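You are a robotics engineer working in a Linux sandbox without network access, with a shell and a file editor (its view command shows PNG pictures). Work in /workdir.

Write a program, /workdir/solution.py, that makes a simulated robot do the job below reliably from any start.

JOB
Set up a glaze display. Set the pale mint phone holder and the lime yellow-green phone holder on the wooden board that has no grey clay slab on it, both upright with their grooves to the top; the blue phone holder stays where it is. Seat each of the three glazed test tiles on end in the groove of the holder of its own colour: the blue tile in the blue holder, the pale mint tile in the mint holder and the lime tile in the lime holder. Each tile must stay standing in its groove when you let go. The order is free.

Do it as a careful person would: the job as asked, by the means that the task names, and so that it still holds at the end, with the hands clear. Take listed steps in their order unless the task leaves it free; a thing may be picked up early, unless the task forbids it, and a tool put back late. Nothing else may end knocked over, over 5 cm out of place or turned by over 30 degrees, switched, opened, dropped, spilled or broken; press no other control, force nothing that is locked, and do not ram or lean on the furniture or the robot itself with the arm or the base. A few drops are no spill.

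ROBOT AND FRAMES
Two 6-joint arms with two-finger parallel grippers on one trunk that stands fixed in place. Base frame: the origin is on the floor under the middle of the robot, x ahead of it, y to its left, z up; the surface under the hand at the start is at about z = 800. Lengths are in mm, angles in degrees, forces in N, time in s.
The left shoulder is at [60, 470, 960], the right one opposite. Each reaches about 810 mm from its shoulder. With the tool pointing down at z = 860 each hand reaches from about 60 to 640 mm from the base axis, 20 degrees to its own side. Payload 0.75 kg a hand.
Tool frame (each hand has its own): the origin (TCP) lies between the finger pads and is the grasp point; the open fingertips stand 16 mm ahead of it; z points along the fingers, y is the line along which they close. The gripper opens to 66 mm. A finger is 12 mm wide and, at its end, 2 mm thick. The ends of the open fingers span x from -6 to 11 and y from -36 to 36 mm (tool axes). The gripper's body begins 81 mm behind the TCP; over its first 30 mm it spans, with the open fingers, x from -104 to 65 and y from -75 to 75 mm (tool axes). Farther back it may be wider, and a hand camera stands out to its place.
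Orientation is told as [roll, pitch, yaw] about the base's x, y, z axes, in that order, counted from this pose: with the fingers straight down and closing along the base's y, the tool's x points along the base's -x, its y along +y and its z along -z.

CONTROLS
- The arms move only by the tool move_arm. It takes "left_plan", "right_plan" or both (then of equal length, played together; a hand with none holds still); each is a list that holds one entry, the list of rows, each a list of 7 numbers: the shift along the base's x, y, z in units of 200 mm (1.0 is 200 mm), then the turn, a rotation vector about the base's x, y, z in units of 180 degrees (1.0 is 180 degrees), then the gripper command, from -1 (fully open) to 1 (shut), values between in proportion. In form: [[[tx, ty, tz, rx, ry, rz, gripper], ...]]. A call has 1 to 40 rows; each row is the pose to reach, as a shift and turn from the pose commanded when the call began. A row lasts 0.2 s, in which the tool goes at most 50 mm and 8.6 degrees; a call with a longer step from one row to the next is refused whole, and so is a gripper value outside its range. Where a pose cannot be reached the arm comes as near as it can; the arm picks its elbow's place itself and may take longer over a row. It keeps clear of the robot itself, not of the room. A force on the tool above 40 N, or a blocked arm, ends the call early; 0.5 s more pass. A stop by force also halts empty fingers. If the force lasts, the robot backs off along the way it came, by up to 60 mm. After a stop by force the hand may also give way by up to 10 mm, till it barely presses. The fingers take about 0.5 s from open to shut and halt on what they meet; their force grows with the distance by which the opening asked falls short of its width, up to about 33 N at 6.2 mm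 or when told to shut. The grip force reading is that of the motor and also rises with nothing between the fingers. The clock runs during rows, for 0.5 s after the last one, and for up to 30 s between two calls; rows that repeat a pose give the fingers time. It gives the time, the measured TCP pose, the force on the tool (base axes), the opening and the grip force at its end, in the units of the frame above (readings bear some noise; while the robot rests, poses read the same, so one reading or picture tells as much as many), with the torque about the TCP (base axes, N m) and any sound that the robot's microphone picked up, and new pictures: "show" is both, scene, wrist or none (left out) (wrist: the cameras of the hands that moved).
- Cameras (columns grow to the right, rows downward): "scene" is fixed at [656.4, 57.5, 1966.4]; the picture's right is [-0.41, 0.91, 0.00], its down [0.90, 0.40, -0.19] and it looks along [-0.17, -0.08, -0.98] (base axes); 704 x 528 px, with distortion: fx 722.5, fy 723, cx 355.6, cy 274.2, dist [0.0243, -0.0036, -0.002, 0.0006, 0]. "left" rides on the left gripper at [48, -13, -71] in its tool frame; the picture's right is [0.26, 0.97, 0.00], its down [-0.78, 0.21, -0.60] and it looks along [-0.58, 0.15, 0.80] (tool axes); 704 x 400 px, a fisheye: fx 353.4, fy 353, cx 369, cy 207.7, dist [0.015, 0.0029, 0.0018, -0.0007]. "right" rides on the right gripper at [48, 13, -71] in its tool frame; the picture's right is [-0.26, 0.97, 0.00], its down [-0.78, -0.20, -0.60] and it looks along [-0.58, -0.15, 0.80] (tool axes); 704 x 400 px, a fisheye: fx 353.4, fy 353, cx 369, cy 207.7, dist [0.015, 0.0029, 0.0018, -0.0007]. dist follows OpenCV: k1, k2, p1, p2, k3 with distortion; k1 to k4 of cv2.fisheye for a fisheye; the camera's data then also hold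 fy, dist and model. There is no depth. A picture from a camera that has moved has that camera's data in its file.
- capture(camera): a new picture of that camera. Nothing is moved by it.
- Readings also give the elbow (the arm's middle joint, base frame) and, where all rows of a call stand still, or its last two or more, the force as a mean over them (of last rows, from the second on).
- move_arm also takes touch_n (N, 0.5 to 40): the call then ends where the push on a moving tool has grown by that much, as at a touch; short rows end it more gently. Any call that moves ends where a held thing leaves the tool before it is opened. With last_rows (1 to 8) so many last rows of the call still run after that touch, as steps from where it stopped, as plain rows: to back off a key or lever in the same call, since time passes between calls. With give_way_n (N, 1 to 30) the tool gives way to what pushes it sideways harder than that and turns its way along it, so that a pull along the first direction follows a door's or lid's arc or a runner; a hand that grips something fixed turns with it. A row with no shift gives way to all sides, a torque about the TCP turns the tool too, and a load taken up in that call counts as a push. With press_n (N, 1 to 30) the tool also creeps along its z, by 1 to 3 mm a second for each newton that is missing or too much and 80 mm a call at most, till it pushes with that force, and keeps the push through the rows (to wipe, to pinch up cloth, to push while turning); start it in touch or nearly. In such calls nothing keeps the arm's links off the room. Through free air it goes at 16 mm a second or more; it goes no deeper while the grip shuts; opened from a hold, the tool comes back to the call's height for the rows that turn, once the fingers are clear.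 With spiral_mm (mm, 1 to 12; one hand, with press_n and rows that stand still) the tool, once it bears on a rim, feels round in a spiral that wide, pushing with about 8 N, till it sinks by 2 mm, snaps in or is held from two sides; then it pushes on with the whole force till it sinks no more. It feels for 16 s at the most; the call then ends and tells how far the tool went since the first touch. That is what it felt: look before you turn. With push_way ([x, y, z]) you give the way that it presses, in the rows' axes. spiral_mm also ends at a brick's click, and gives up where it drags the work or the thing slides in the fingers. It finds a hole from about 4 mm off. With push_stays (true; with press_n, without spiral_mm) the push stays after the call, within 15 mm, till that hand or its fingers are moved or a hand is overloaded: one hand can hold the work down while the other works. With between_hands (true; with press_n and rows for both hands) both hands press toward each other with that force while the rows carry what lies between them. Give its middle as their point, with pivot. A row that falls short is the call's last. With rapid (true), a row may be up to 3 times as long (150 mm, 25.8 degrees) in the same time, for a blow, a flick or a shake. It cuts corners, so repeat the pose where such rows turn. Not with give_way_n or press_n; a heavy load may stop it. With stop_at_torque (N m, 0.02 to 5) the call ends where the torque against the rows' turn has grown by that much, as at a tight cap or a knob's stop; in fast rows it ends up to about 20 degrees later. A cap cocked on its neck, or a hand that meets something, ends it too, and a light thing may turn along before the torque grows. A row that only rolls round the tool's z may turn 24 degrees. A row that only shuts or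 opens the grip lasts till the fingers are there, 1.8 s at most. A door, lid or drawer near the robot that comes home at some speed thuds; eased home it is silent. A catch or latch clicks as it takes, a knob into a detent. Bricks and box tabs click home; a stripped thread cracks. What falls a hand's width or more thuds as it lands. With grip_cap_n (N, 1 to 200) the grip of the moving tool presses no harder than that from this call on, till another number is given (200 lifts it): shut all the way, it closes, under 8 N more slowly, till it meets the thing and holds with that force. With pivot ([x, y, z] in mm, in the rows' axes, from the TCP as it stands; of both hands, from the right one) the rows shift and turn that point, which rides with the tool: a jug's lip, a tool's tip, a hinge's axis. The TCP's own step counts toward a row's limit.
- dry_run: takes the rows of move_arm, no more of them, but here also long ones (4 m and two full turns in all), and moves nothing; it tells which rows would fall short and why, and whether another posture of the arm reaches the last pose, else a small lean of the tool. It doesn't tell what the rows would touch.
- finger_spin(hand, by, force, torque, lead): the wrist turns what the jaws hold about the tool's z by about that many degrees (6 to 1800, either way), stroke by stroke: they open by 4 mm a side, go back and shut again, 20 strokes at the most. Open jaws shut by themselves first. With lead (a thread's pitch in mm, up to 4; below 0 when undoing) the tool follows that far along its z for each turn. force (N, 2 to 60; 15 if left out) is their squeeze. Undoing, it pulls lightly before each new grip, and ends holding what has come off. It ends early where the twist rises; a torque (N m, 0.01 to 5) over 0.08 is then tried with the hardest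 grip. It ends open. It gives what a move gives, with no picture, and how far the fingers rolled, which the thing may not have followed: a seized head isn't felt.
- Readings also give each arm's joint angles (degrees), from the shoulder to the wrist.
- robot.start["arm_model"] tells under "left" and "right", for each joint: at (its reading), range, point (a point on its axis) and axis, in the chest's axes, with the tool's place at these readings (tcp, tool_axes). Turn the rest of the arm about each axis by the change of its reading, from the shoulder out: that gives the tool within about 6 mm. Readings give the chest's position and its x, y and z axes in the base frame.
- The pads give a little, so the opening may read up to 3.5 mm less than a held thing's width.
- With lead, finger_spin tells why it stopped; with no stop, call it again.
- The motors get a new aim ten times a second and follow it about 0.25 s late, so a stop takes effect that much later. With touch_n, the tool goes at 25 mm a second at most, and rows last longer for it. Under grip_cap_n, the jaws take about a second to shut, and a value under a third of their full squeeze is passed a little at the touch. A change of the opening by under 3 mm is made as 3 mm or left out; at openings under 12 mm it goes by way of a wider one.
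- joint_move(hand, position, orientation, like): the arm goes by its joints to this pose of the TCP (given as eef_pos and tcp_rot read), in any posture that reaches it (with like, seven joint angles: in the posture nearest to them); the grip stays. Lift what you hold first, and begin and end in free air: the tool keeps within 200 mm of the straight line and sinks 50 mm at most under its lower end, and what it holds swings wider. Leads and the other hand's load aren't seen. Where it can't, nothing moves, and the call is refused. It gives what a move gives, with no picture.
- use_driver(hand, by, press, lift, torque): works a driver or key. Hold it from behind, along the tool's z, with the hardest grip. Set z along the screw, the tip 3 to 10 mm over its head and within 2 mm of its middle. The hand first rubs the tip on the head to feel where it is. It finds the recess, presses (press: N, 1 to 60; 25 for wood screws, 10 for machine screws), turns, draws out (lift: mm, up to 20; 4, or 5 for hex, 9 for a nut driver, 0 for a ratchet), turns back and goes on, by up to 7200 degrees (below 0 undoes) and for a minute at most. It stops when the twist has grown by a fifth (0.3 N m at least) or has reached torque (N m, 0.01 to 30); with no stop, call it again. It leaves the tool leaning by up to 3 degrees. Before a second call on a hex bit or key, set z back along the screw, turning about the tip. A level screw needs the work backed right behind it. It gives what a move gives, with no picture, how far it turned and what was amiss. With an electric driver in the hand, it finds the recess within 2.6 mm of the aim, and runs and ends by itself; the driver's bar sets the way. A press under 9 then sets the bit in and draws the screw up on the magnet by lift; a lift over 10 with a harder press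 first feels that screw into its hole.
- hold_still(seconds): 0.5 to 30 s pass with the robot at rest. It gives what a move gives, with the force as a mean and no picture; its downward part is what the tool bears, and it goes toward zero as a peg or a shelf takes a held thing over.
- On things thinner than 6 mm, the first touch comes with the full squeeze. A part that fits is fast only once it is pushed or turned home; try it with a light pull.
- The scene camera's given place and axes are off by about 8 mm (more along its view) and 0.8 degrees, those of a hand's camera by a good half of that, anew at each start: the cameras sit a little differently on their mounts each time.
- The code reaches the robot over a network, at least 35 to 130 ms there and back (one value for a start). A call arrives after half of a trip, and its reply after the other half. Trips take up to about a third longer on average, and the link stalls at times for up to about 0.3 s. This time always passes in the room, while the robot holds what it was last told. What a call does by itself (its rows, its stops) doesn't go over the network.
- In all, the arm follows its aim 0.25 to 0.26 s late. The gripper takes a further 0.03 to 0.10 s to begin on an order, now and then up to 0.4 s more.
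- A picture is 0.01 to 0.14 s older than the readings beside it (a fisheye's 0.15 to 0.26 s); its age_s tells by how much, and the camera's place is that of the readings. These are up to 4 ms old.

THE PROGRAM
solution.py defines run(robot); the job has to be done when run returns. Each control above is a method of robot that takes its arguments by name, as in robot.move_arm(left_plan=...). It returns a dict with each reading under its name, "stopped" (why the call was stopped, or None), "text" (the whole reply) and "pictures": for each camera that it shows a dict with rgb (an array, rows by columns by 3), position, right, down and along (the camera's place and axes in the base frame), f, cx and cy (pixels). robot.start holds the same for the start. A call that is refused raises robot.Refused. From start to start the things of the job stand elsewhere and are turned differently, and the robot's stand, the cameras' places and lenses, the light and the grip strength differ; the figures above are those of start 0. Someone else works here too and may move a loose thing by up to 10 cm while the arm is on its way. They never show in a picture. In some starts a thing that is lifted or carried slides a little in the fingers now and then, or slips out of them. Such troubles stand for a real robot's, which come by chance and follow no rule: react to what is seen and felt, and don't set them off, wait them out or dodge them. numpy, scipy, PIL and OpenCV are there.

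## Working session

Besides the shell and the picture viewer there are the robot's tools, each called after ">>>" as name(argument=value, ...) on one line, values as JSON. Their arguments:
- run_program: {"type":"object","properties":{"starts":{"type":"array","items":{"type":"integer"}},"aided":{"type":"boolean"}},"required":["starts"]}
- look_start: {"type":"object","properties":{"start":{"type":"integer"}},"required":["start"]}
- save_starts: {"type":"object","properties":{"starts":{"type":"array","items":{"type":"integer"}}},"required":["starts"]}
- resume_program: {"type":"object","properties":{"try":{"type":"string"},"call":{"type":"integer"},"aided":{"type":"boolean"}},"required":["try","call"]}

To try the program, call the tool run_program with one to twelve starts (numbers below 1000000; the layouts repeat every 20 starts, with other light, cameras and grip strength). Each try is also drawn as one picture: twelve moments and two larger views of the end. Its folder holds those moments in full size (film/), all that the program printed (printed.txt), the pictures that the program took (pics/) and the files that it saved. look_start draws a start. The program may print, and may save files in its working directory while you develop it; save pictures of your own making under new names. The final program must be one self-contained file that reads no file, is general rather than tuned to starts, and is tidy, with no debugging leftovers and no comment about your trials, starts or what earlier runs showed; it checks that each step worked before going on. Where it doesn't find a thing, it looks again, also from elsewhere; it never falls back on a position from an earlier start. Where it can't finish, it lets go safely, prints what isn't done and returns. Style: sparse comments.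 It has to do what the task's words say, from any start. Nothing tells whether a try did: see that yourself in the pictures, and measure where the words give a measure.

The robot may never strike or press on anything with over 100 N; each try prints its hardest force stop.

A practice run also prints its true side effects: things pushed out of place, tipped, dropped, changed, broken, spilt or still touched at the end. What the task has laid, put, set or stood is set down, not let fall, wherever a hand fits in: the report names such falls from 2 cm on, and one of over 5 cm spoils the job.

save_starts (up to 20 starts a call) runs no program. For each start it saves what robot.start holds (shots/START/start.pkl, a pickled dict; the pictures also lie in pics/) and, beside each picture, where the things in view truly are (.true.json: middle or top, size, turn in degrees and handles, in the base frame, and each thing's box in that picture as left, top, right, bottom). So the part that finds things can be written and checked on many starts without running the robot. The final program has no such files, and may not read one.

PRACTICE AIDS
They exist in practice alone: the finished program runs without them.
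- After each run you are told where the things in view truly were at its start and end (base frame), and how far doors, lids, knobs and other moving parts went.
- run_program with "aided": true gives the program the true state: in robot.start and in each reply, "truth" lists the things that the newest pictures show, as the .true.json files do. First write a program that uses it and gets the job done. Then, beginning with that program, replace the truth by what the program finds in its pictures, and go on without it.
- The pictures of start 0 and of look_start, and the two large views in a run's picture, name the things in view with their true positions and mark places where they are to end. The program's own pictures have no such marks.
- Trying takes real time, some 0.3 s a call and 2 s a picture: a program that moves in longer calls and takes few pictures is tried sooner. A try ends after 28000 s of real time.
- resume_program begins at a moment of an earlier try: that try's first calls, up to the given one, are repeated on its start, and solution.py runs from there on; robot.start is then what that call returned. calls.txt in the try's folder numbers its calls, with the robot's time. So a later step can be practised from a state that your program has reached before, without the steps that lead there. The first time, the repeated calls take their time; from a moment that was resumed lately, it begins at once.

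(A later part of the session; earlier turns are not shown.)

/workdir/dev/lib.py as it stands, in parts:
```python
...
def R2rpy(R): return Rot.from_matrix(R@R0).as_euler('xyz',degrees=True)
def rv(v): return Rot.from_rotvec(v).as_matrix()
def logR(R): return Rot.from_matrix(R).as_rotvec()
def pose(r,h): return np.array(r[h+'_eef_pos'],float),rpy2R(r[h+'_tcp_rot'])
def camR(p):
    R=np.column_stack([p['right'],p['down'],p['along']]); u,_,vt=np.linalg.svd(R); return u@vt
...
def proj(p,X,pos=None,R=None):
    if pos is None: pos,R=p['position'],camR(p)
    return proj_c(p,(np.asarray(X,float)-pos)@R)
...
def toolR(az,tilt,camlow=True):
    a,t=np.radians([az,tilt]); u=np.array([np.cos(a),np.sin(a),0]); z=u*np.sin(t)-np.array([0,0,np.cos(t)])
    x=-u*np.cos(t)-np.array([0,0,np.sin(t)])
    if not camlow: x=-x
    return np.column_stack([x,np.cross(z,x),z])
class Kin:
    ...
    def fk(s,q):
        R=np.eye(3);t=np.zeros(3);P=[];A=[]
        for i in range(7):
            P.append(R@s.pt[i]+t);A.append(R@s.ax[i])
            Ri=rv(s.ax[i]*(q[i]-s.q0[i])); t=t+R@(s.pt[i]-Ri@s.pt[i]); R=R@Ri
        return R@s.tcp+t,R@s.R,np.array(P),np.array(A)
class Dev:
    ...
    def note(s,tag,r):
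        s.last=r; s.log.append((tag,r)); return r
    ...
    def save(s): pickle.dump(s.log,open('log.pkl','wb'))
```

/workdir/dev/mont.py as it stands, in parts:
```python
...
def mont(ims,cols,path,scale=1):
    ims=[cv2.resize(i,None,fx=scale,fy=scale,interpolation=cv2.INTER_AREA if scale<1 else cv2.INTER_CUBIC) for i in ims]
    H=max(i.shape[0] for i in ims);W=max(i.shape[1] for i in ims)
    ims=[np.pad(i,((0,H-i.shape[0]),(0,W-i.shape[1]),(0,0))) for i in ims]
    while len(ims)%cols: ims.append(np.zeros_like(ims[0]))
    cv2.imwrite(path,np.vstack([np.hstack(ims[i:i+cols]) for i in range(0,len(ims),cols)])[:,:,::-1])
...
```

View /workdir/view/a.png

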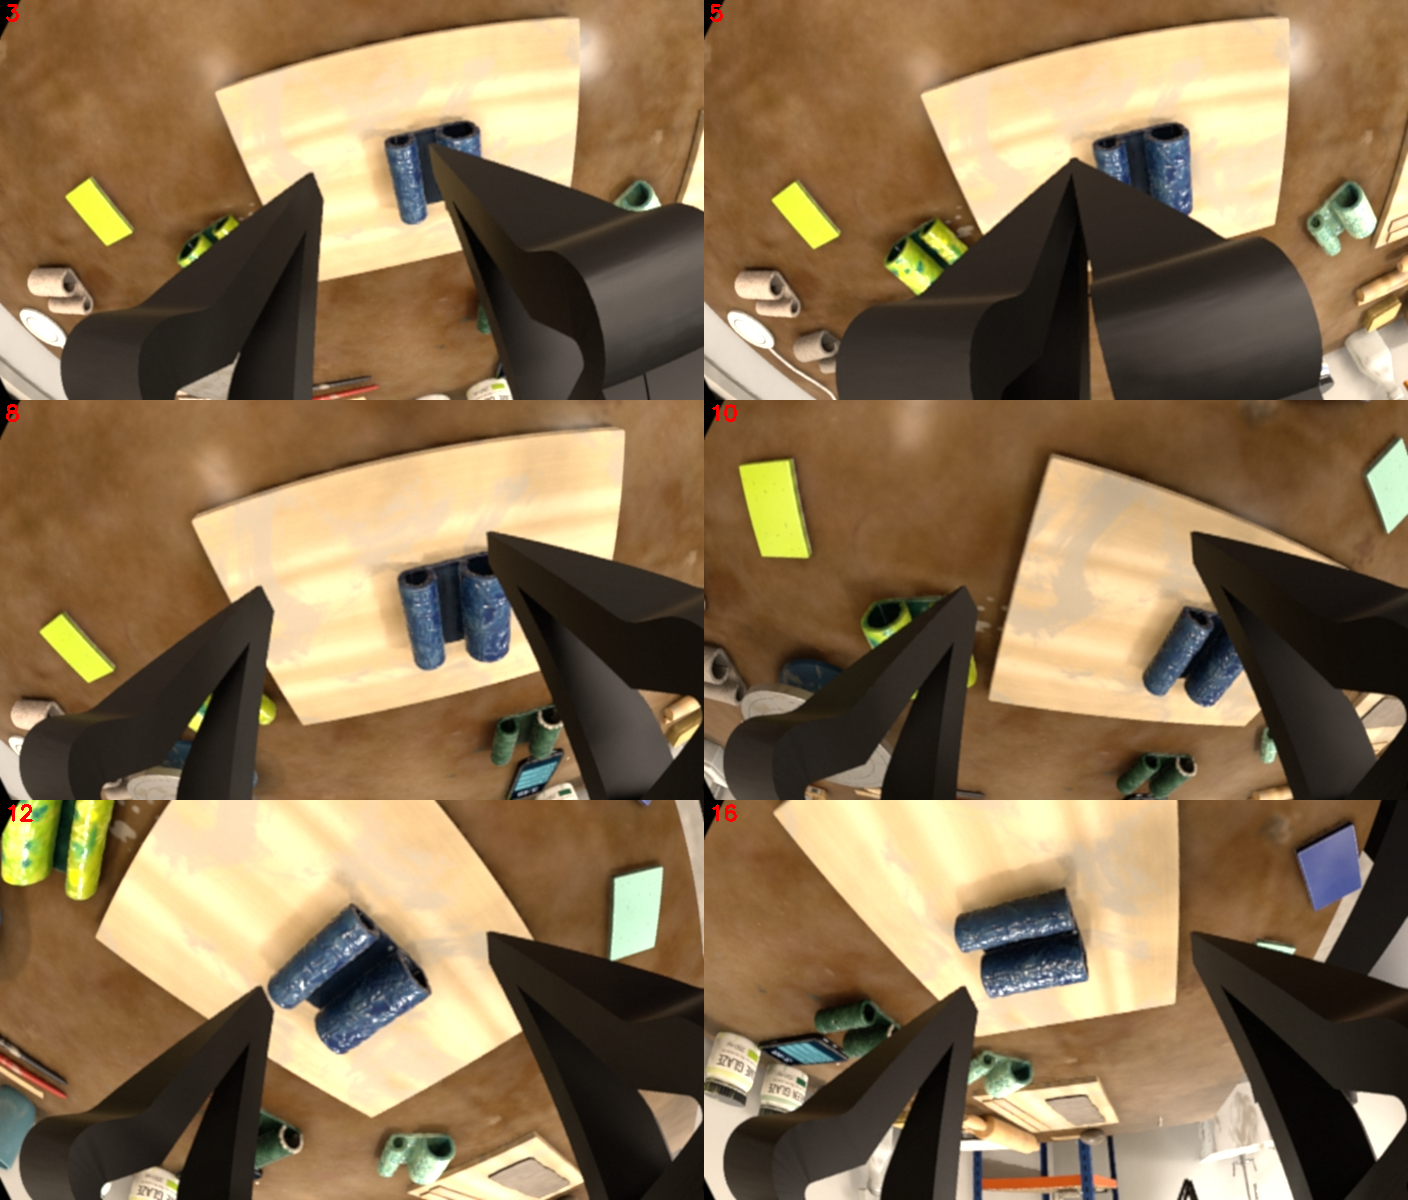

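View /workdir/view/b.png

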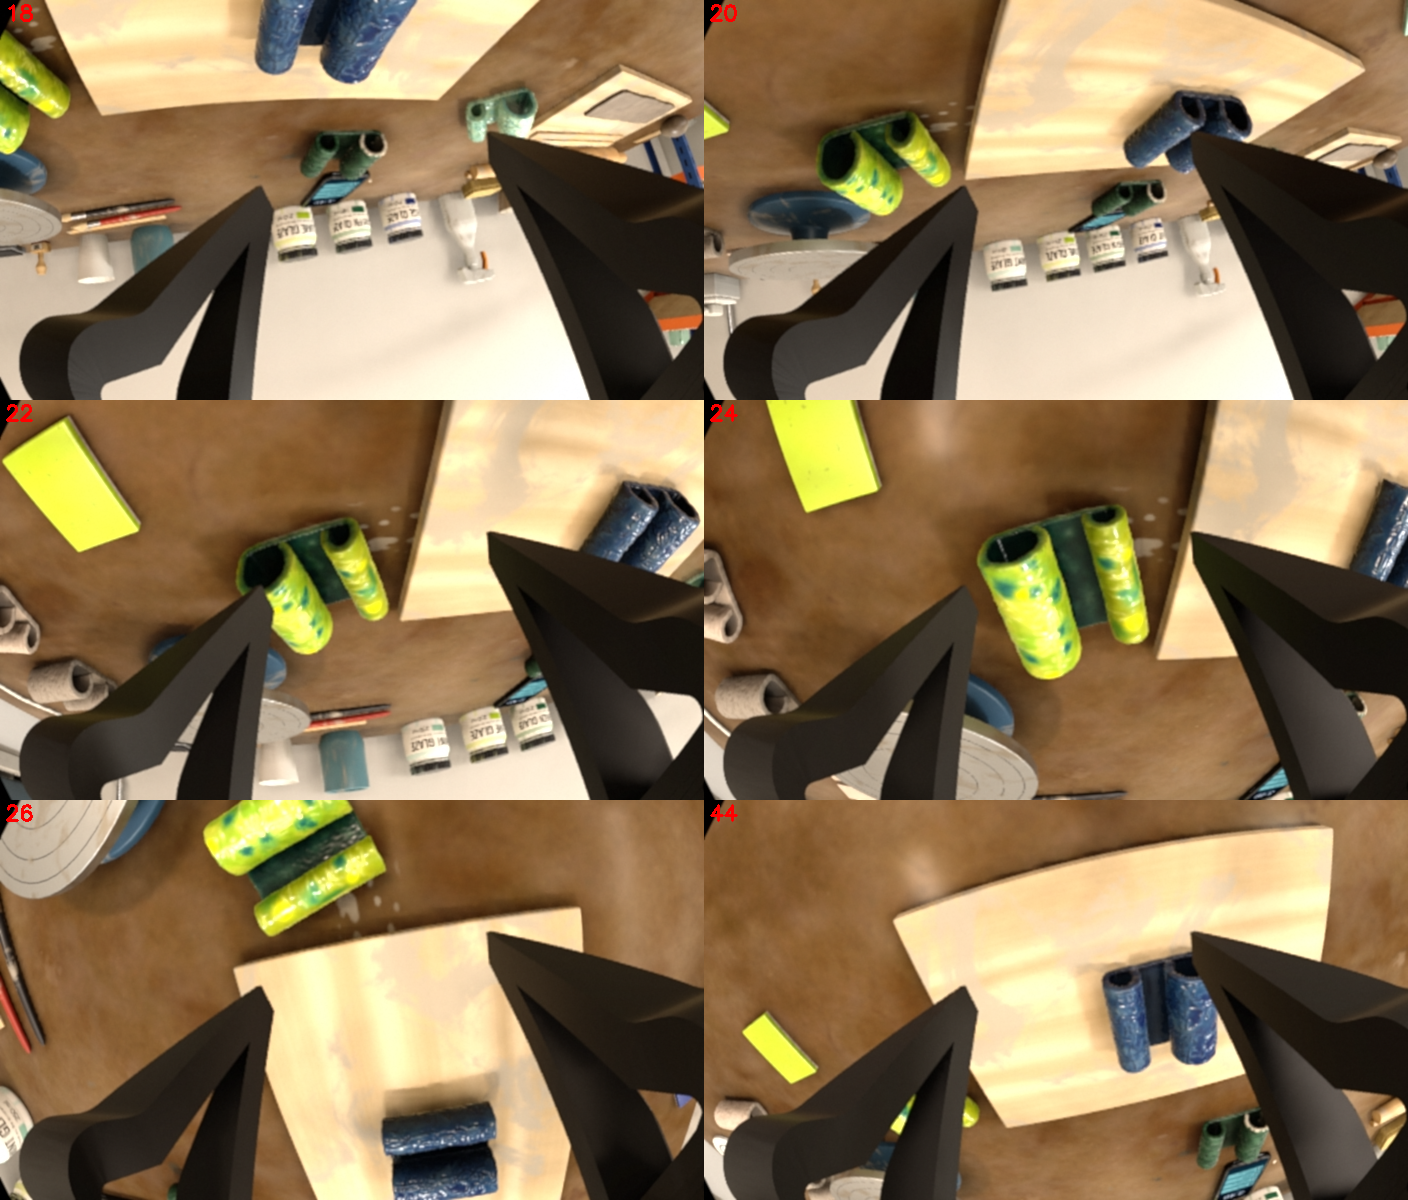

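```bash
cd /workdir; cat > dev/gt.py <<'E'
import sys; sys.path.insert(0,'dev')
from lib import *; from mont import *
from scipy.optimize import least_squares
from scipy.ndimage import map_coordinates
def things(r):
    t=r['truth']; t=t['things'] if isinstance(t,dict) else t
    return {x['name']:x for x in t if 'centre' in x}
def rect(t,z=None,n=12):
    a=np.radians(t['yaw']); u=np.array([np.cos(a),np.sin(a),0]); v=np.array([-u[1],u[0],0]); c=np.array(t['centre'],float)
    c[2]=z if z is not None else t['foot_top_z'][1]
    K=[c+u*t['size'][0]/2*i+v*t['size'][1]/2*j for i,j in((1,1),(-1,1),(-1,-1),(1,-1))]
    P=[];T=[]
    for i in range(4):
        for s in (np.arange(n)+.5)/n: P.append(K[i]*(1-s)+K[(i+1)%4]*s); T.append((K[(i+1)%4]-K[i])/np.linalg.norm(K[(i+1)%4]-K[i]))
    return np.array(P),np.array(T)
def draw(im,uv,col=(255,0,0),r=1):
    for u in uv:
        if abs(u).max()<3000: cv2.circle(im,(int(round(u[0]*8)),int(round(u[1]*8))),int(r*8),col,-1,cv2.LINE_AA,3)
def gtpose(p,T,pos=None,R=None):
    if pos is None: pos,R=p['position'].copy(),camR(p)
    im=cv2.GaussianBlur(p['rgb'].astype(np.float32),(0,0),0.8); g=im.sum(2)/3
    dark=cv2.dilate(((im.max(2)<85)&(im.max(2)-im.min(2)<22)).astype(np.uint8),np.ones((3,3)))
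    dark=cv2.dilate(cv2.morphologyEx(dark,cv2.MORPH_OPEN,np.ones((11,11))),np.ones((7,7)))
    P=[];D=[]
    for k,t in T.items():
        if k in('ware board','slab board'): a,b=rect(t,n=30 if k=='ware board' else 10)
        elif k in('lime test tile','mint test tile') and t['tilt']==0: a,b=rect(t,n=6)
        else: continue
        P.append(a);D.append(b)
    P=np.vstack(P);D=np.vstack(D)
    for w in (30,20,12,8,5,3,3):
        uv=proj(p,P,pos,R); out=np.cross(D,[0,0,1]); t=proj(p,P+D,pos,R)-uv; t/=np.linalg.norm(t,axis=1,keepdims=True); n=np.c_[t[:,1],-t[:,0]]
        n*=np.sign(((proj(p,P+out,pos,R)-uv)*n).sum(1))[:,None]
        s=np.arange(-w,w+.1,.25); S=uv[:,None]+n[:,None]*s[:,None]
        f=lambda I,S:map_coordinates(I,[S[...,1],S[...,0]],order=1,mode='constant',cval=np.nan)
        d=f(g,S-n[:,None]*.7)-f(g,S+n[:,None]*.7); d[~np.isfinite(d)]=0; d[f(dark.astype(float),S)>0]=0
        k=d.argmax(1); ok=(d.max(1)>10)&(k>0)&(k<len(s)-1)
        if ok.sum()<12: return None
        m=S[np.arange(len(S)),k][ok]
        res=lambda x:((proj(p,P[ok],pos+x[:3],rv(x[3:]/200)@R)-m)*n[ok]).sum(1)
        o=least_squares(lambda x:np.r_[res(x),x*0.02],np.zeros(6),loss='cauchy',f_scale=max(.6,w/6)); pos=pos+o.x[:3]; R=rv(o.x[3:]/200)@R
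    return pos,R,np.median(abs(res(np.zeros(6)))),ok.sum(),P
if __name__=='__main__':
    L=pickle.load(open(sys.argv[1],'rb')); T=things(L[0][1]); ims=[]; out={}
    for i,(tag,r) in enumerate(L):
        for h in ('right','left'):
            p=r['pictures'].get(h)
            if p is None or h+'_eef_pos' not in r: continue
            o=gtpose(p,T)
            if o is None: continue
            pos,R,e,n,P=o; im=p['rgb'].copy(); draw(im,proj(p,P),(0,0,255)); draw(im,proj(p,P,pos,R)); ims.append(lab(im,i))
            tp,tR=pose(r,h); Rc=camR(p); out[i,h]=(pos,R)
            tcp=pos+R@Rc.T@(tp-p['position'])
            print(i,h,n,round(e,2),'dcam',np.round(pos-p['position'],1),'dtcp',np.round(tcp-tp,1),'rot',np.round(np.degrees(logR(R@Rc.T)),1),'tool',np.round(tR.T@np.degrees(logR(R@Rc.T)),1),r[h+'_joint angles'])
    mont(ims[6:12],2,'view/a.png'); pickle.dump(out,open(sys.argv[1]+'.gt','wb'))
E
python3 dev/gt.py runs/002_start0/log.pkl
```

```text
0 right 120 0.03 dcam [-11.2  -2.2   2.3] dtcp [-10.9   6.    1.4] rot [4.9 0.1 2.5] tool [-4.9  0.1 -2.5] [49.9, 5.0, 0.0, 83.6, -0.1, 92.0, 49.9]
0 left 20 0.11 dcam [12.   2.3 10. ] dtcp [ 9.8 -4.6  8. ] rot [-4.2  1.9 -1.9] tool [4.2 1.9 1.9] [-35.3, 3.4, 0.0, 99.2, 0.0, 79.5, -35.3]
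1 right 119 0.25 dcam [-6.9 -2.6  4.1] dtcp [-7.2  5.4  2.9] rot [5.  0.5 2.2] tool [-5.   0.5 -2.2] [47.7, 29.4, 0.0, 59.3, -0.1, 91.4, 47.6]
2 right 115 0.24 dcam [-7.8 -3.1  4. ] dtcp [-7.8  4.9  3.1] rot [4.9 0.3 2.3] tool [-4.9  0.3 -2.3] [47.3, 30.4, 0.0, 57.3, 0.3, 92.0, 47.2]
3 right 54 0.5 dcam [-37.3  -0.9 -81.4] dtcp [-23.   -2.5 -68.6] rot [ -2.  -12.7   0.7] tool [  2.1 -12.7  -0.8] [47.3, 30.7, 0.0, 57.0, 0.2, 92.4, 47.2]
4 right 116 0.23 dcam [-7.9 -3.1  4.1] dtcp [-7.9  5.   3. ] rot [5.  0.3 2.3] tool [-5.   0.3 -2.3] [47.3, 30.7, 0.0, 57.1, -0.1, 92.3, 47.2]
5 right 116 0.24 dcam [-8.4 -2.7  3.9] dtcp [-8.3  5.3  2.9] rot [4.9 0.2 2.3] tool [-4.9  0.2 -2.3] [47.4, 30.6, 0.0, 57.9, -0.1, 91.9, 47.8]
6 right 119 0.25 dcam [-7.2 -2.8  3.9] dtcp [-7.4  5.2  2.7] rot [4.9 0.4 2.2] tool [-4.9  0.4 -2.3] [47.4, 30.7, 0.0, 57.8, 0.2, 92.2, 47.5]
8 right 109 0.25 dcam [-6.5 -1.4  4.1] dtcp [-6.8  6.1  2.9] rot [4.8 0.5 1.8] tool [-4.9  0.5 -1.8] [47.5, 30.3, 0.0, 68.4, -0.2, 80.8, 47.5]
10 right 129 0.23 dcam [-3.3 -3.6  0.9] dtcp [-4.   3.2  2. ] rot [4.3 0.1 1.9] tool [-3.8 -2.1 -1.9] [38.5, 18.1, 0.0, 88.9, 0.1, 73.4, 8.1]
12 right 121 0.24 dcam [-5.  -4.6 -0.9] dtcp [-6.6  1.6  1.8] rot [4.1 0.1 2.2] tool [-2.1 -3.5 -2.2] [43.6, 39.5, 0.0, 53.0, 0.0, 87.2, -16.7]
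14 right 110 0.16 dcam [-7.1 -3.5  7.6] dtcp [-4.5  6.7  8.8] rot [ 6.6 -1.9  2.1] tool [-5.3 -3.2 -3.6] [40.6, 60.2, 0.0, 13.4, 9.3, 117.7, 31.2]
16 right 120 0.25 dcam [ 0.4 -3.   0.6] dtcp [ 0.6 -0.5  4.4] rot [ 2.8 -1.7  0.9] tool [ 1.2 -2.8 -1.4] [33.0, 24.3, 0.0, 81.3, 18.5, 64.4, -63.8]
18 right 103 0.24 dcam [-8.3 -1.   2.1] dtcp [-9.5  3.   3.8] rot [ 2.6 -0.2  2.3] tool [-3.2 -1.4 -0.3] [49.7, 20.0, 0.0, 94.8, -26.9, 28.7, 39.3]
20 right 110 0.25 dcam [-0.3 -1.9  2.5] dtcp [-1.9  2.4  3.1] rot [2.8 0.7 2.4] tool [-3.7 -0.8 -0. ] [41.5, 4.8, 0.0, 127.3, -40.7, 11.3, 49.0]
22 right 66 0.2 dcam [-7.4 -2.6 -0.7] dtcp [-6.5  2.1  1.5] rot [ 3.1 -1.3  1.7] tool [-3.  -2.1 -0.8] [31.5, 12.8, 0.0, 107.7, -7.6, 40.5, 20.8]
24 right 42 0.08 dcam [-9.5 -3.9 -2.3] dtcp [-7.2  1.9 -0.3] rot [ 3.6 -2.   1.8] tool [-2.9 -2.9 -1.8] [24.5, 29.4, 0.0, 78.8, -0.1, 71.9, 8.5]
26 right 56 0.19 dcam [-2.6 -6.6 -2.8] dtcp [-4.5 -1.3 -1.6] rot [3.4 0.6 2.8] tool [ 0.4 -3.3 -2.8] [36.2, 52.6, 0.0, 32.3, -16.7, 107.5, -57.3]
28 right 97 0.21 dcam [-3.7  6.7  6.1] dtcp [-0.6  9.3  4.4] rot [ 2.8 -1.8  2.2] tool [ 1.6  3.3 -1.7] [38.0, 35.6, 0.0, 61.9, -4.9, 74.3, -175.1]
30 right 94 0.02 dcam [-3.3  5.6  6.5] dtcp [-0.4  8.3  4.9] rot [ 2.7 -1.8  2. ] tool [ 1.5  3.1 -1.6] [38.3, 35.0, 0.0, 62.6, -4.7, 72.6, -175.3]
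32 right 95 0.2 dcam [-3.5  6.6  7.1] dtcp [-0.5  9.3  5.5] rot [ 2.8 -1.9  2.1] tool [ 1.5  3.2 -1.6] [38.8, 34.4, 0.0, 64.0, -4.8, 70.9, -175.2]
34 right 89 0.05 dcam [-3.   5.7  7.5] dtcp [0.1 8.7 5.9] rot [ 2.9 -2.   2. ] tool [ 1.5  3.4 -1.5] [39.1, 34.3, 0.0, 64.5, -4.6, 70.0, -175.3]
36 right 90 0.21 dcam [-3.7  6.   6.8] dtcp [-0.7  8.8  5.3] rot [ 2.7 -1.9  2. ] tool [ 1.5  3.2 -1.5] [39.4, 33.6, 0.0, 65.7, -4.4, 68.4, -175.3]
38 right 106 0.22 dcam [0.9 0.4 0.4] dtcp [-0.2  3.3  2.6] rot [ 3.  -0.6  2.2] tool [ 2.4 -2.  -2.2] [39.5, 31.1, 0.0, 63.4, -0.3, 85.2, -89.8]
40 right 141 0.27 dcam [-4.  -3.6  0.5] dtcp [-4.6  3.3  1.7] rot [ 4.3 -0.   2.1] tool [-3.7 -2.1 -2.1] [38.5, 16.5, 0.0, 87.2, -0.3, 76.8, 9.1]
42 right 61 0.2 dcam [  1.5 -13.6   5.3] dtcp [ 1.  -3.6  3.9] rot [6.4 0.7 2.5] tool [-6.4  0.7 -2.4] [30.4, -0.5, 0.0, 113.3, 0.0, 66.4, 30.4]
44 right 110 0.25 dcam [-6.8 -1.3  4. ] dtcp [-7.1  6.1  2.8] rot [4.9 0.5 1.8] tool [-4.9  0.5 -1.8] [47.3, 31.3, 0.0, 67.3, -0.2, 81.5, 47.5]
```

View /workdir/view/a.png

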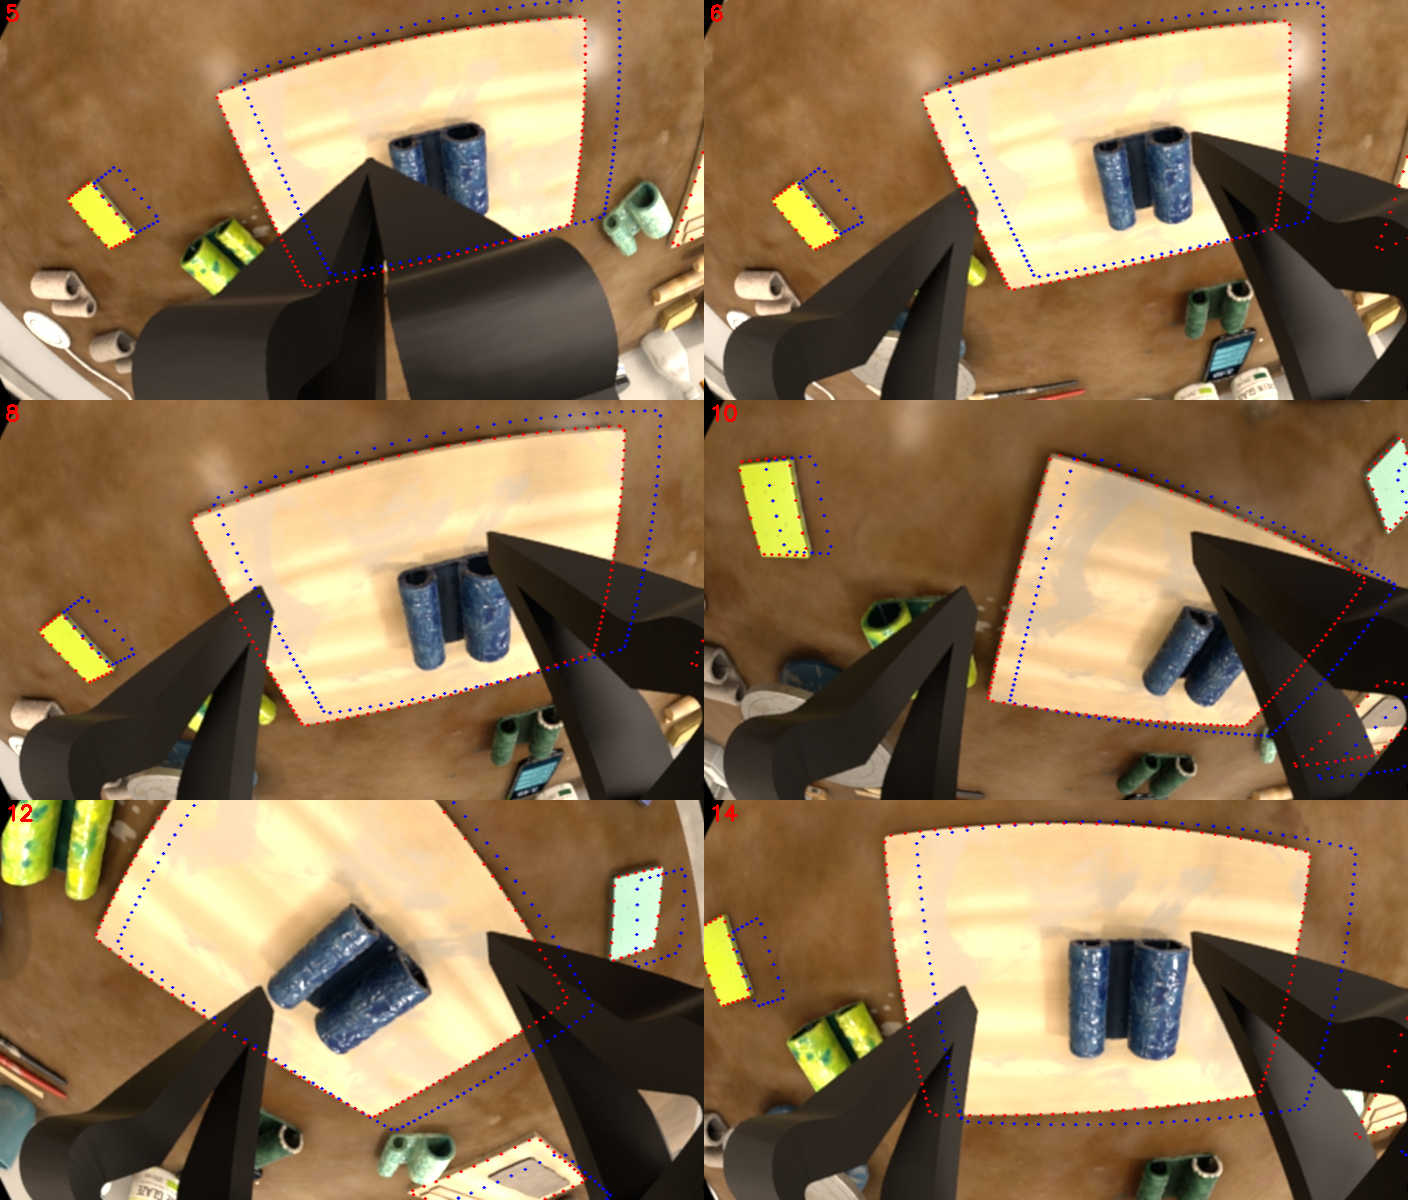

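```bash
cd /workdir; cat > dev/fit1.py <<'E'
from gt import *
L=pickle.load(open('runs/002_start0/log.pkl','rb')); G=pickle.load(open('runs/002_start0/log.pkl.gt','rb'))
K=Kin(L[0][1]['arm_model']['right'],np.array([0,0,960.]))
J=[0,1,3,4,5,6]
data=[]
for (i,h),(pos,R) in G.items():
    if h!='right' or i in(3,2,4,5,30,32,34): continue
    r=L[i][1]; q=np.radians(r['right_joint angles']); tp,tR=pose(r,h); p=r['pictures'][h]
    f=K.fk(q)
    data.append((i,q,tp,tR,p['position'],camR(p),pos,R,f))
    print(i,'fk-read',np.round(f[0]-tp,1),np.round(np.degrees(logR(f[1]@tR.T)),2),'mount',np.round(tR.T@(p['position']-tp),1),np.round(tR.T@p['along'],3))
def tau(f,mode):
    P,A=f[2],f[3]; g=np.array([0,0,-1.])
    masses=[(1,.8,(P[1]+P[3])/2),(3,.35,(P[3]+P[4])/2),(4,.45,(P[4]+P[5])/2),(5,.15,(P[5]+P[6])/2),(6,.6,P[6]+f[1][:,2]*0+f[1][:,0]*-15)]
    return np.array([sum(m*9.81*A[j]@np.cross(c-P[j],g)/1000 for k,m,c in masses if k>=j) for j in J])
def res(x,use,pr=True):
    out=[]
    for i,q,tp,tR,cp,cR,pos,R,f in data:
        dq=np.zeros(7); dq[J]=np.radians(x[:6]+(x[12:18]*tau(f,0) if 'g' in use else 0))
        g=K.fk(q+dq); dR=g[1]@f[1].T; R1=dR@cR; p1=g[0]+dR@(cp-f[0])
        p1=p1+g[1]@x[6:9]; R1=rv(g[1]@np.radians(x[9:12]))@R1
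        if 'b' in use:
            B=rv(np.radians(x[21:24])); p1=B@(p1-K.pt[1])+K.pt[1]+x[18:21]; R1=B@R1
        out.append(np.r_[p1-pos,np.degrees(logR(R1@R.T))*3])
    return np.r_[np.concatenate(out),x*0.02] if pr else np.array(out)
for use in ('','g','b','gb'):
    o=least_squares(res,np.zeros(24),args=(use,),loss='soft_l1'); e=res(o.x,use,False); e[:,3:]/=3
    print(use,'rms',np.round(np.sqrt((e**2).mean(0)),2),'\n',np.round(o.x.reshape(4,6),2))
    if use in('g',): 
        for d,ee in zip(data,e): print(d[0],np.round(ee,1),np.round(tau(d[-1],0),2))
E
python3 dev/fit1.py
```

```text
0 fk-read [ 0.6  0.2 -0.1] [-0.02 -0.03 -0.05] mount [ 47.8  13.  -70.3] [-0.577 -0.153  0.802]
1 fk-read [ 0.   0.2 -0.3] [ 0.06  0.05 -0.05] mount [ 48.   12.9 -70.1] [-0.577 -0.152  0.802]
6 fk-read [ 0.1  0.1 -0.3] [ 0.02  0.08 -0.04] mount [ 47.9  13.1 -70.4] [-0.577 -0.152  0.802]
8 fk-read [ 0.   0.3 -0.1] [ 0.04 -0.03 -0.02] mount [ 48.   12.8 -70. ] [-0.577 -0.152  0.803]
10 fk-read [-0.  -0.1 -0. ] [ 0.05 -0.01  0.02] mount [ 48.3  13.  -70.2] [-0.578 -0.152  0.802]
12 fk-read [0.2 0.2 0.3] [ 0.04 -0.    0.06] mount [ 47.6  12.5 -70.2] [-0.577 -0.152  0.802]
14 fk-read [ 0.3  0.  -0.1] [0.01 0.02 0.02] mount [ 47.7  12.9 -70.2] [-0.577 -0.153  0.802]
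16 fk-read [0.2 0.5 0.4] [ 0.01 -0.07  0.06] mount [ 47.9  12.6 -70. ] [-0.576 -0.152  0.803]
18 fk-read [ 0.4 -0.2 -0.6] [-0.03  0.02  0.  ] mount [ 48.3  13.  -69.9] [-0.578 -0.152  0.802]
20 fk-read [-0.2 -0.1 -0.5] [-0.04  0.09 -0.02] mount [ 48.4  12.9 -70. ] [-0.577 -0.152  0.802]
22 fk-read [0.5 0.2 0.4] [ 0.04  0.03 -0.05] mount [ 47.7  12.9 -70.3] [-0.577 -0.152  0.802]
24 fk-read [ 0.1 -0.2 -0.3] [-0.02  0.04 -0.02] mount [ 47.6  12.8 -70.2] [-0.578 -0.152  0.802]
26 fk-read [ 0.2 -0.2  0.1] [ 0.06  0.03 -0.1 ] mount [ 47.5  12.6 -70.5] [-0.577 -0.153  0.802]
28 fk-read [ 0.3 -0.2 -0.6] [-0.07 -0.03 -0.06] mount [ 48.2  12.6 -70.1] [-0.576 -0.151  0.803]
36 fk-read [0.  0.3 0.2] [ 0.01 -0.01  0.01] mount [ 48.2  12.4 -70. ] [-0.576 -0.151  0.803]
38 fk-read [0.1 0.  0. ] [-0.04 -0.03 -0.02] mount [ 47.9  12.5 -69.9] [-0.576 -0.153  0.803]
40 fk-read [ 0.4 -0.4 -0.1] [-0.06 -0.03  0.02] mount [ 47.9  12.7 -70. ] [-0.578 -0.153  0.802]
42 fk-read [-0.3  0.1 -0.5] [0.01 0.07 0.05] mount [ 48.   13.  -70.2] [-0.578 -0.151  0.802]
44 fk-read [ 0.2 -0.4  0.3] [-0.   -0.02 -0.02] mount [ 48.   12.9 -70. ] [-0.578 -0.152  0.802]
 rms [3.85 3.14 2.59 0.57 0.68 0.33] 
 [[-0.31 -2.11  1.99  2.55 -2.87 -6.57]
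 [ 2.73  2.15  4.79 -0.92  0.4   3.81]
 [ 0.    0.    0.    0.    0.    0.  ]
 [ 0.    0.    0.    0.    0.    0.  ]]
g rms [3.78 3.16 2.   0.56 0.74 0.34] 
 [[ -0.31  -2.95  -0.21   2.53  -2.96  -4.14]
 [  3.22  -0.04   4.54  -0.89   0.42   1.38]
 [  0.     0.11   0.64   1.32   0.36 -15.03]
 [  0.     0.     0.     0.     0.     0.  ]]
0 [ 1.  -2.4 -1.4  0.1  0.2 -0. ] [ 0.    5.34  3.7   0.07  0.05 -0.  ]
1 [-0.9 -0.  -0.6 -0.1 -0.2  0.2] [ 0.    7.52  3.71  0.07  0.06 -0.  ]
6 [-0.4  0.2 -0.2 -0.1 -0.2  0.2] [ 0.    7.61  3.7   0.06  0.05 -0.  ]
8 [-0.9 -0.7 -0.4 -0.1 -0.2  0.2] [0.   7.56 3.68 0.07 0.07 0.  ]
10 [-3.   0.1 -0.5  0.  -0.3 -0.2] [0.   6.44 3.58 0.01 0.08 0.  ]
12 [ 3.6  1.5  1.6 -0.3  0.5  0.1] [ 0.    8.27  3.74 -0.03  0.09 -0.  ]
14 [ 3.6  2.2 -2.2 -1.4  1.8  0.4] [ 0.    8.99  3.44 -0.06 -0.06  0.  ]
16 [ 0.2  1.5  0.5 -0.3  0.1  0.1] [ 0.    7.09  3.69 -0.26  0.14 -0.  ]
18 [ 4.  -2.7 -0.2  0.   0.5  0.1] [0.   6.84 3.81 0.16 0.41 0.  ]
20 [-4.3 -0.  -0.3  0.3 -1.  -0.5] [0.   4.83 3.21 0.07 0.34 0.  ]
22 [ 2.3  0.6  2.1  0.4  0.2 -0.2] [0.   5.84 3.46 0.07 0.3  0.  ]
24 [ 4.   2.4  4.   0.5  0.8 -0.1] [ 0.    7.37  3.56  0.01  0.09 -0.  ]
26 [ 6.8  3.1  3.  -0.   0.3  0.3] [ 0.    8.79  3.54  0.12 -0.09  0.  ]
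28 [ 2.9 -0.5  0.5  0.1  0.1  0.1] [0.   7.9  3.64 0.05 0.01 0.01]
36 [ 2.7 -0.4  0.5  0.1  0.  -0. ] [0.   7.79 3.67 0.04 0.06 0.01]
38 [ 1.1 -0.   0.4 -0.2  0.1  0. ] [ 0.    7.59  3.65 -0.08  0.   -0.  ]
40 [-2.6 -0.2 -0.4  0.1 -0.1 -0.3] [ 0.    6.35  3.63  0.02  0.08 -0.  ]
42 [-10.4  12.2  -6.   -1.8  -2.1  -1.2] [0.   4.54 3.45 0.04 0.09 0.  ]
44 [-0.6 -0.7 -0.2 -0.1 -0.2  0.2] [ 0.    7.63  3.67  0.07  0.06 -0.  ]
b rms [3.17 2.84 1.74 0.58 0.67 0.25] 
 [[ -0.29  -0.24  -0.38   1.78  -2.81  -2.58]
 [  3.38  -1.98  -0.79  -0.8    0.49  -0.31]
 [  0.    -0.    -0.     0.    -0.     0.  ]
 [-10.84  -2.41   0.54   0.39   0.76  -0.26]]
gb rms [2.82 2.95 1.51 0.56 0.61 0.24] 
 [[ -0.23   0.74  -3.59   1.64  -2.93  -1.98]
 [  3.23  -2.41  -0.17  -0.84   0.41  -0.81]
 [ -0.    -0.12   0.81   0.22   0.84 -14.08]
 [-11.59  -3.69   2.77   0.33   1.05  -0.24]]
```

```bash
cd /workdir; cat >> dev/lib.py <<'E'
JJ=[0,1,3,4,5,6]
def ik(K,p,R,q,it=30):
    q=np.array(q,float)
    for _ in range(it):
        p0,Ra,P,A=K.fk(q); e=np.r_[p-p0,200*logR(R@Ra.T)]
        if np.linalg.norm(e)<1e-3: break
        J=np.array([np.r_[np.cross(A[j],p0-P[j]),200*A[j]] for j in JJ]).T
        d=np.linalg.solve(J.T@J+1*np.eye(6),J.T@e); q[JJ]+=d*min(1,.3/abs(d).max())
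    return q
class Dev2(Dev):
    def __init__(s,robot):
        super().__init__(robot); s.c={}
    def jm(s,h,p,R,like=None,tag='jm'):
        kw={} if like is None else {'like':list(like)}
        r=s.r.joint_move(hand=h,position=[float(x) for x in p],orientation=[float(x) for x in R2rpy(R)],**kw); s.c[h]=(np.array(p,float),R); r['cmd']=dict(s.c); return s.note(tag,r)
    def cmd(s,h,p,R,g=None,show=None,tag='',hold=0,step=30,**kw):
        if g is not None: s.g[h]=g
        p0,Ra=s.c[h]; d=np.array(p)-p0; w=logR(R@Ra.T)
        n=int(max(1,np.ceil(np.linalg.norm(d)/step),np.ceil(np.degrees(np.linalg.norm(w))/8)))
        rows=[list(d*min(1,(i+1)/n)/200)+list(w*min(1,(i+1)/n)/np.pi)+[s.g[h]] for i in range(n+hold)]
        if show: kw['show']=show
        r=s.r.move_arm(**{h+'_plan':[rows]},**kw); s.c[h]=(np.array(p,float),R); r['cmd']=dict(s.c)
        if r['stopped']: print(tag,r['stopped'])
        return s.note(tag,r)
    def still(s,t=1,tag='still'):
        r=s.r.hold_still(seconds=t); r['cmd']=dict(s.c); return s.note(tag,r)
    def cap(s,c,tag='cap'):
        r=s.r.capture(camera=c); r={**s.last,'pictures':r['pictures'],'truth':r.get('truth')}; s.log.append((tag,r)); return r
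E
cat > dev/e2.py <<'E'
def run(robot):
    D=Dev2(robot)
    try:
        R=toolR(20,0); p=np.array([420,-250,930.])
        D.jm('right',p,R); D.still(1); D.still(2)
        for ax in (2,0,1):
            for d in [2]*6+[-2]*10+[2]*4:
                p=p+np.eye(3)[ax]*d; D.cmd('right',p,R,tag=f'ax{ax} {d}')
            D.still(1); D.still(3)
        for d in (40,-40,-20,20):
            p=p+[0,0,d]; D.cmd('right',p,R,tag=f'z{d}'); D.still(.5); D.still(1); D.still(3)
        R=toolR(90,47,False); p=np.array([500,-60,950.])
        D.jm('right',p,R); D.still(1); D.cap('right'); D.cap('scene')
        for d in ([0,0,-20],[0,0,-20],[0,5,0],[0,5,0],[0,-5,0],[0,-5,0],[5,0,0],[5,0,0],[-5,0,0],[-5,0,0],[0,0,-5],[0,0,-5],[0,0,10],[0,0,10]):
            p=p+d; D.cmd('right',p,R,tag=f'pl{d}',hold=2); D.still(1)
        D.cap('right'); D.cap('scene')
        D.cmd('right',[480,-100,1000],R)
        D.jm('right',[380,-60,960],toolR(0,0)); D.still(1)
        D.jm('left',[380,170,1000],toolR(-90,60)); D.still(1); D.cap('left'); D.cap('right')
        D.jm('right',[380,-40,960],toolR(90,0)); D.still(1); D.cap('left'); D.cap('right'); D.cap('scene')
        D.jm('right',[380,-10,960],toolR(0,0)); D.still(1); D.cap('left'); D.cap('right'); D.cap('scene')
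    finally:
        D.save()
E
cat dev/lib.py dev/e2.py > solution.py
```

```text
(no output)
```

>>> run_program(starts=[0], aided=true)

```text
start 0: the program ran to its end; ended at 160 s after 136 calls; force stops 0; side effects: none; picture: runs/003_start0/film.png
truly, at the start (base frame, mm): mint phone holder middle [634.0, 205.0, 820.0], turned -51.0 degrees; ware board top [500.0, -50.0, 812.0], turned -90.0 degrees; lime green phone holder middle [551.0, -261.0, 820.0], turned 106.0 degrees; blue test tile middle [260.0, -51.0, 803.0], turned 119.0 degrees; blue phone holder groove top [500.0, -50.0, 817.0], turned -90.0 degrees; mint test tile middle [304.0, 70.0, 803.0], turned 67.0 degrees; mint phone holder groove top [639.0, 199.0, 806.0], turned -51.0 degrees; lime test tile middle [463.0, -389.0, 803.0], turned -171.0 degrees; lime green phone holder groove top [549.0, -254.0, 805.0], turned 106.0 degrees; needle tool middle [400.0, 734.0, 805.0], turned -90.0 degrees; clay lump middle [587.0, 748.0, 821.0]; clay slab middle [570.0, 480.0, 815.0]; blue phone holder middle [500.0, -45.0, 830.0], turned -90.0 degrees; ware board middle [500.0, -50.0, 806.0], turned -90.0 degrees; slab board middle [615.0, 480.0, 806.0], turned -90.0 degrees; wooden pottery rib middle [681.0, 829.0, 802.0], turned -15.0 degrees
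truly, at the end (base frame, mm): mint phone holder middle [634.0, 205.0, 820.0], turned -51.0 degrees; ware board top [500.0, -50.0, 812.0], turned -90.0 degrees; lime green phone holder middle [551.0, -261.0, 820.0], turned 106.0 degrees; blue test tile middle [260.0, -51.0, 803.0], turned 119.0 degrees; blue phone holder groove top [500.0, -50.0, 817.0], turned -90.0 degrees; mint test tile middle [304.0, 70.0, 803.0], turned 67.0 degrees; mint phone holder groove top [639.0, 199.0, 806.0], turned -51.0 degrees; lime test tile middle [463.0, -389.0, 803.0], turned -171.0 degrees; lime green phone holder groove top [549.0, -254.0, 805.0], turned 106.0 degrees; blue phone holder middle [500.0, -45.0, 830.0], turned -90.0 degrees; ware board middle [500.0, -50.0, 806.0], turned -90.0 degrees; dark green phone holder middle [729.0, 36.0, 817.0], turned -93.0 degrees; clay slab middle [570.0, 480.0, 815.0]; slab board middle [615.0, 480.0, 806.0], turned -90.0 degrees
truly, parts that move: banding wheel turns from 0 (shut) to 360 (open) degrees: 0 at the start, 0 to 0 on the way, 0 at the end
```

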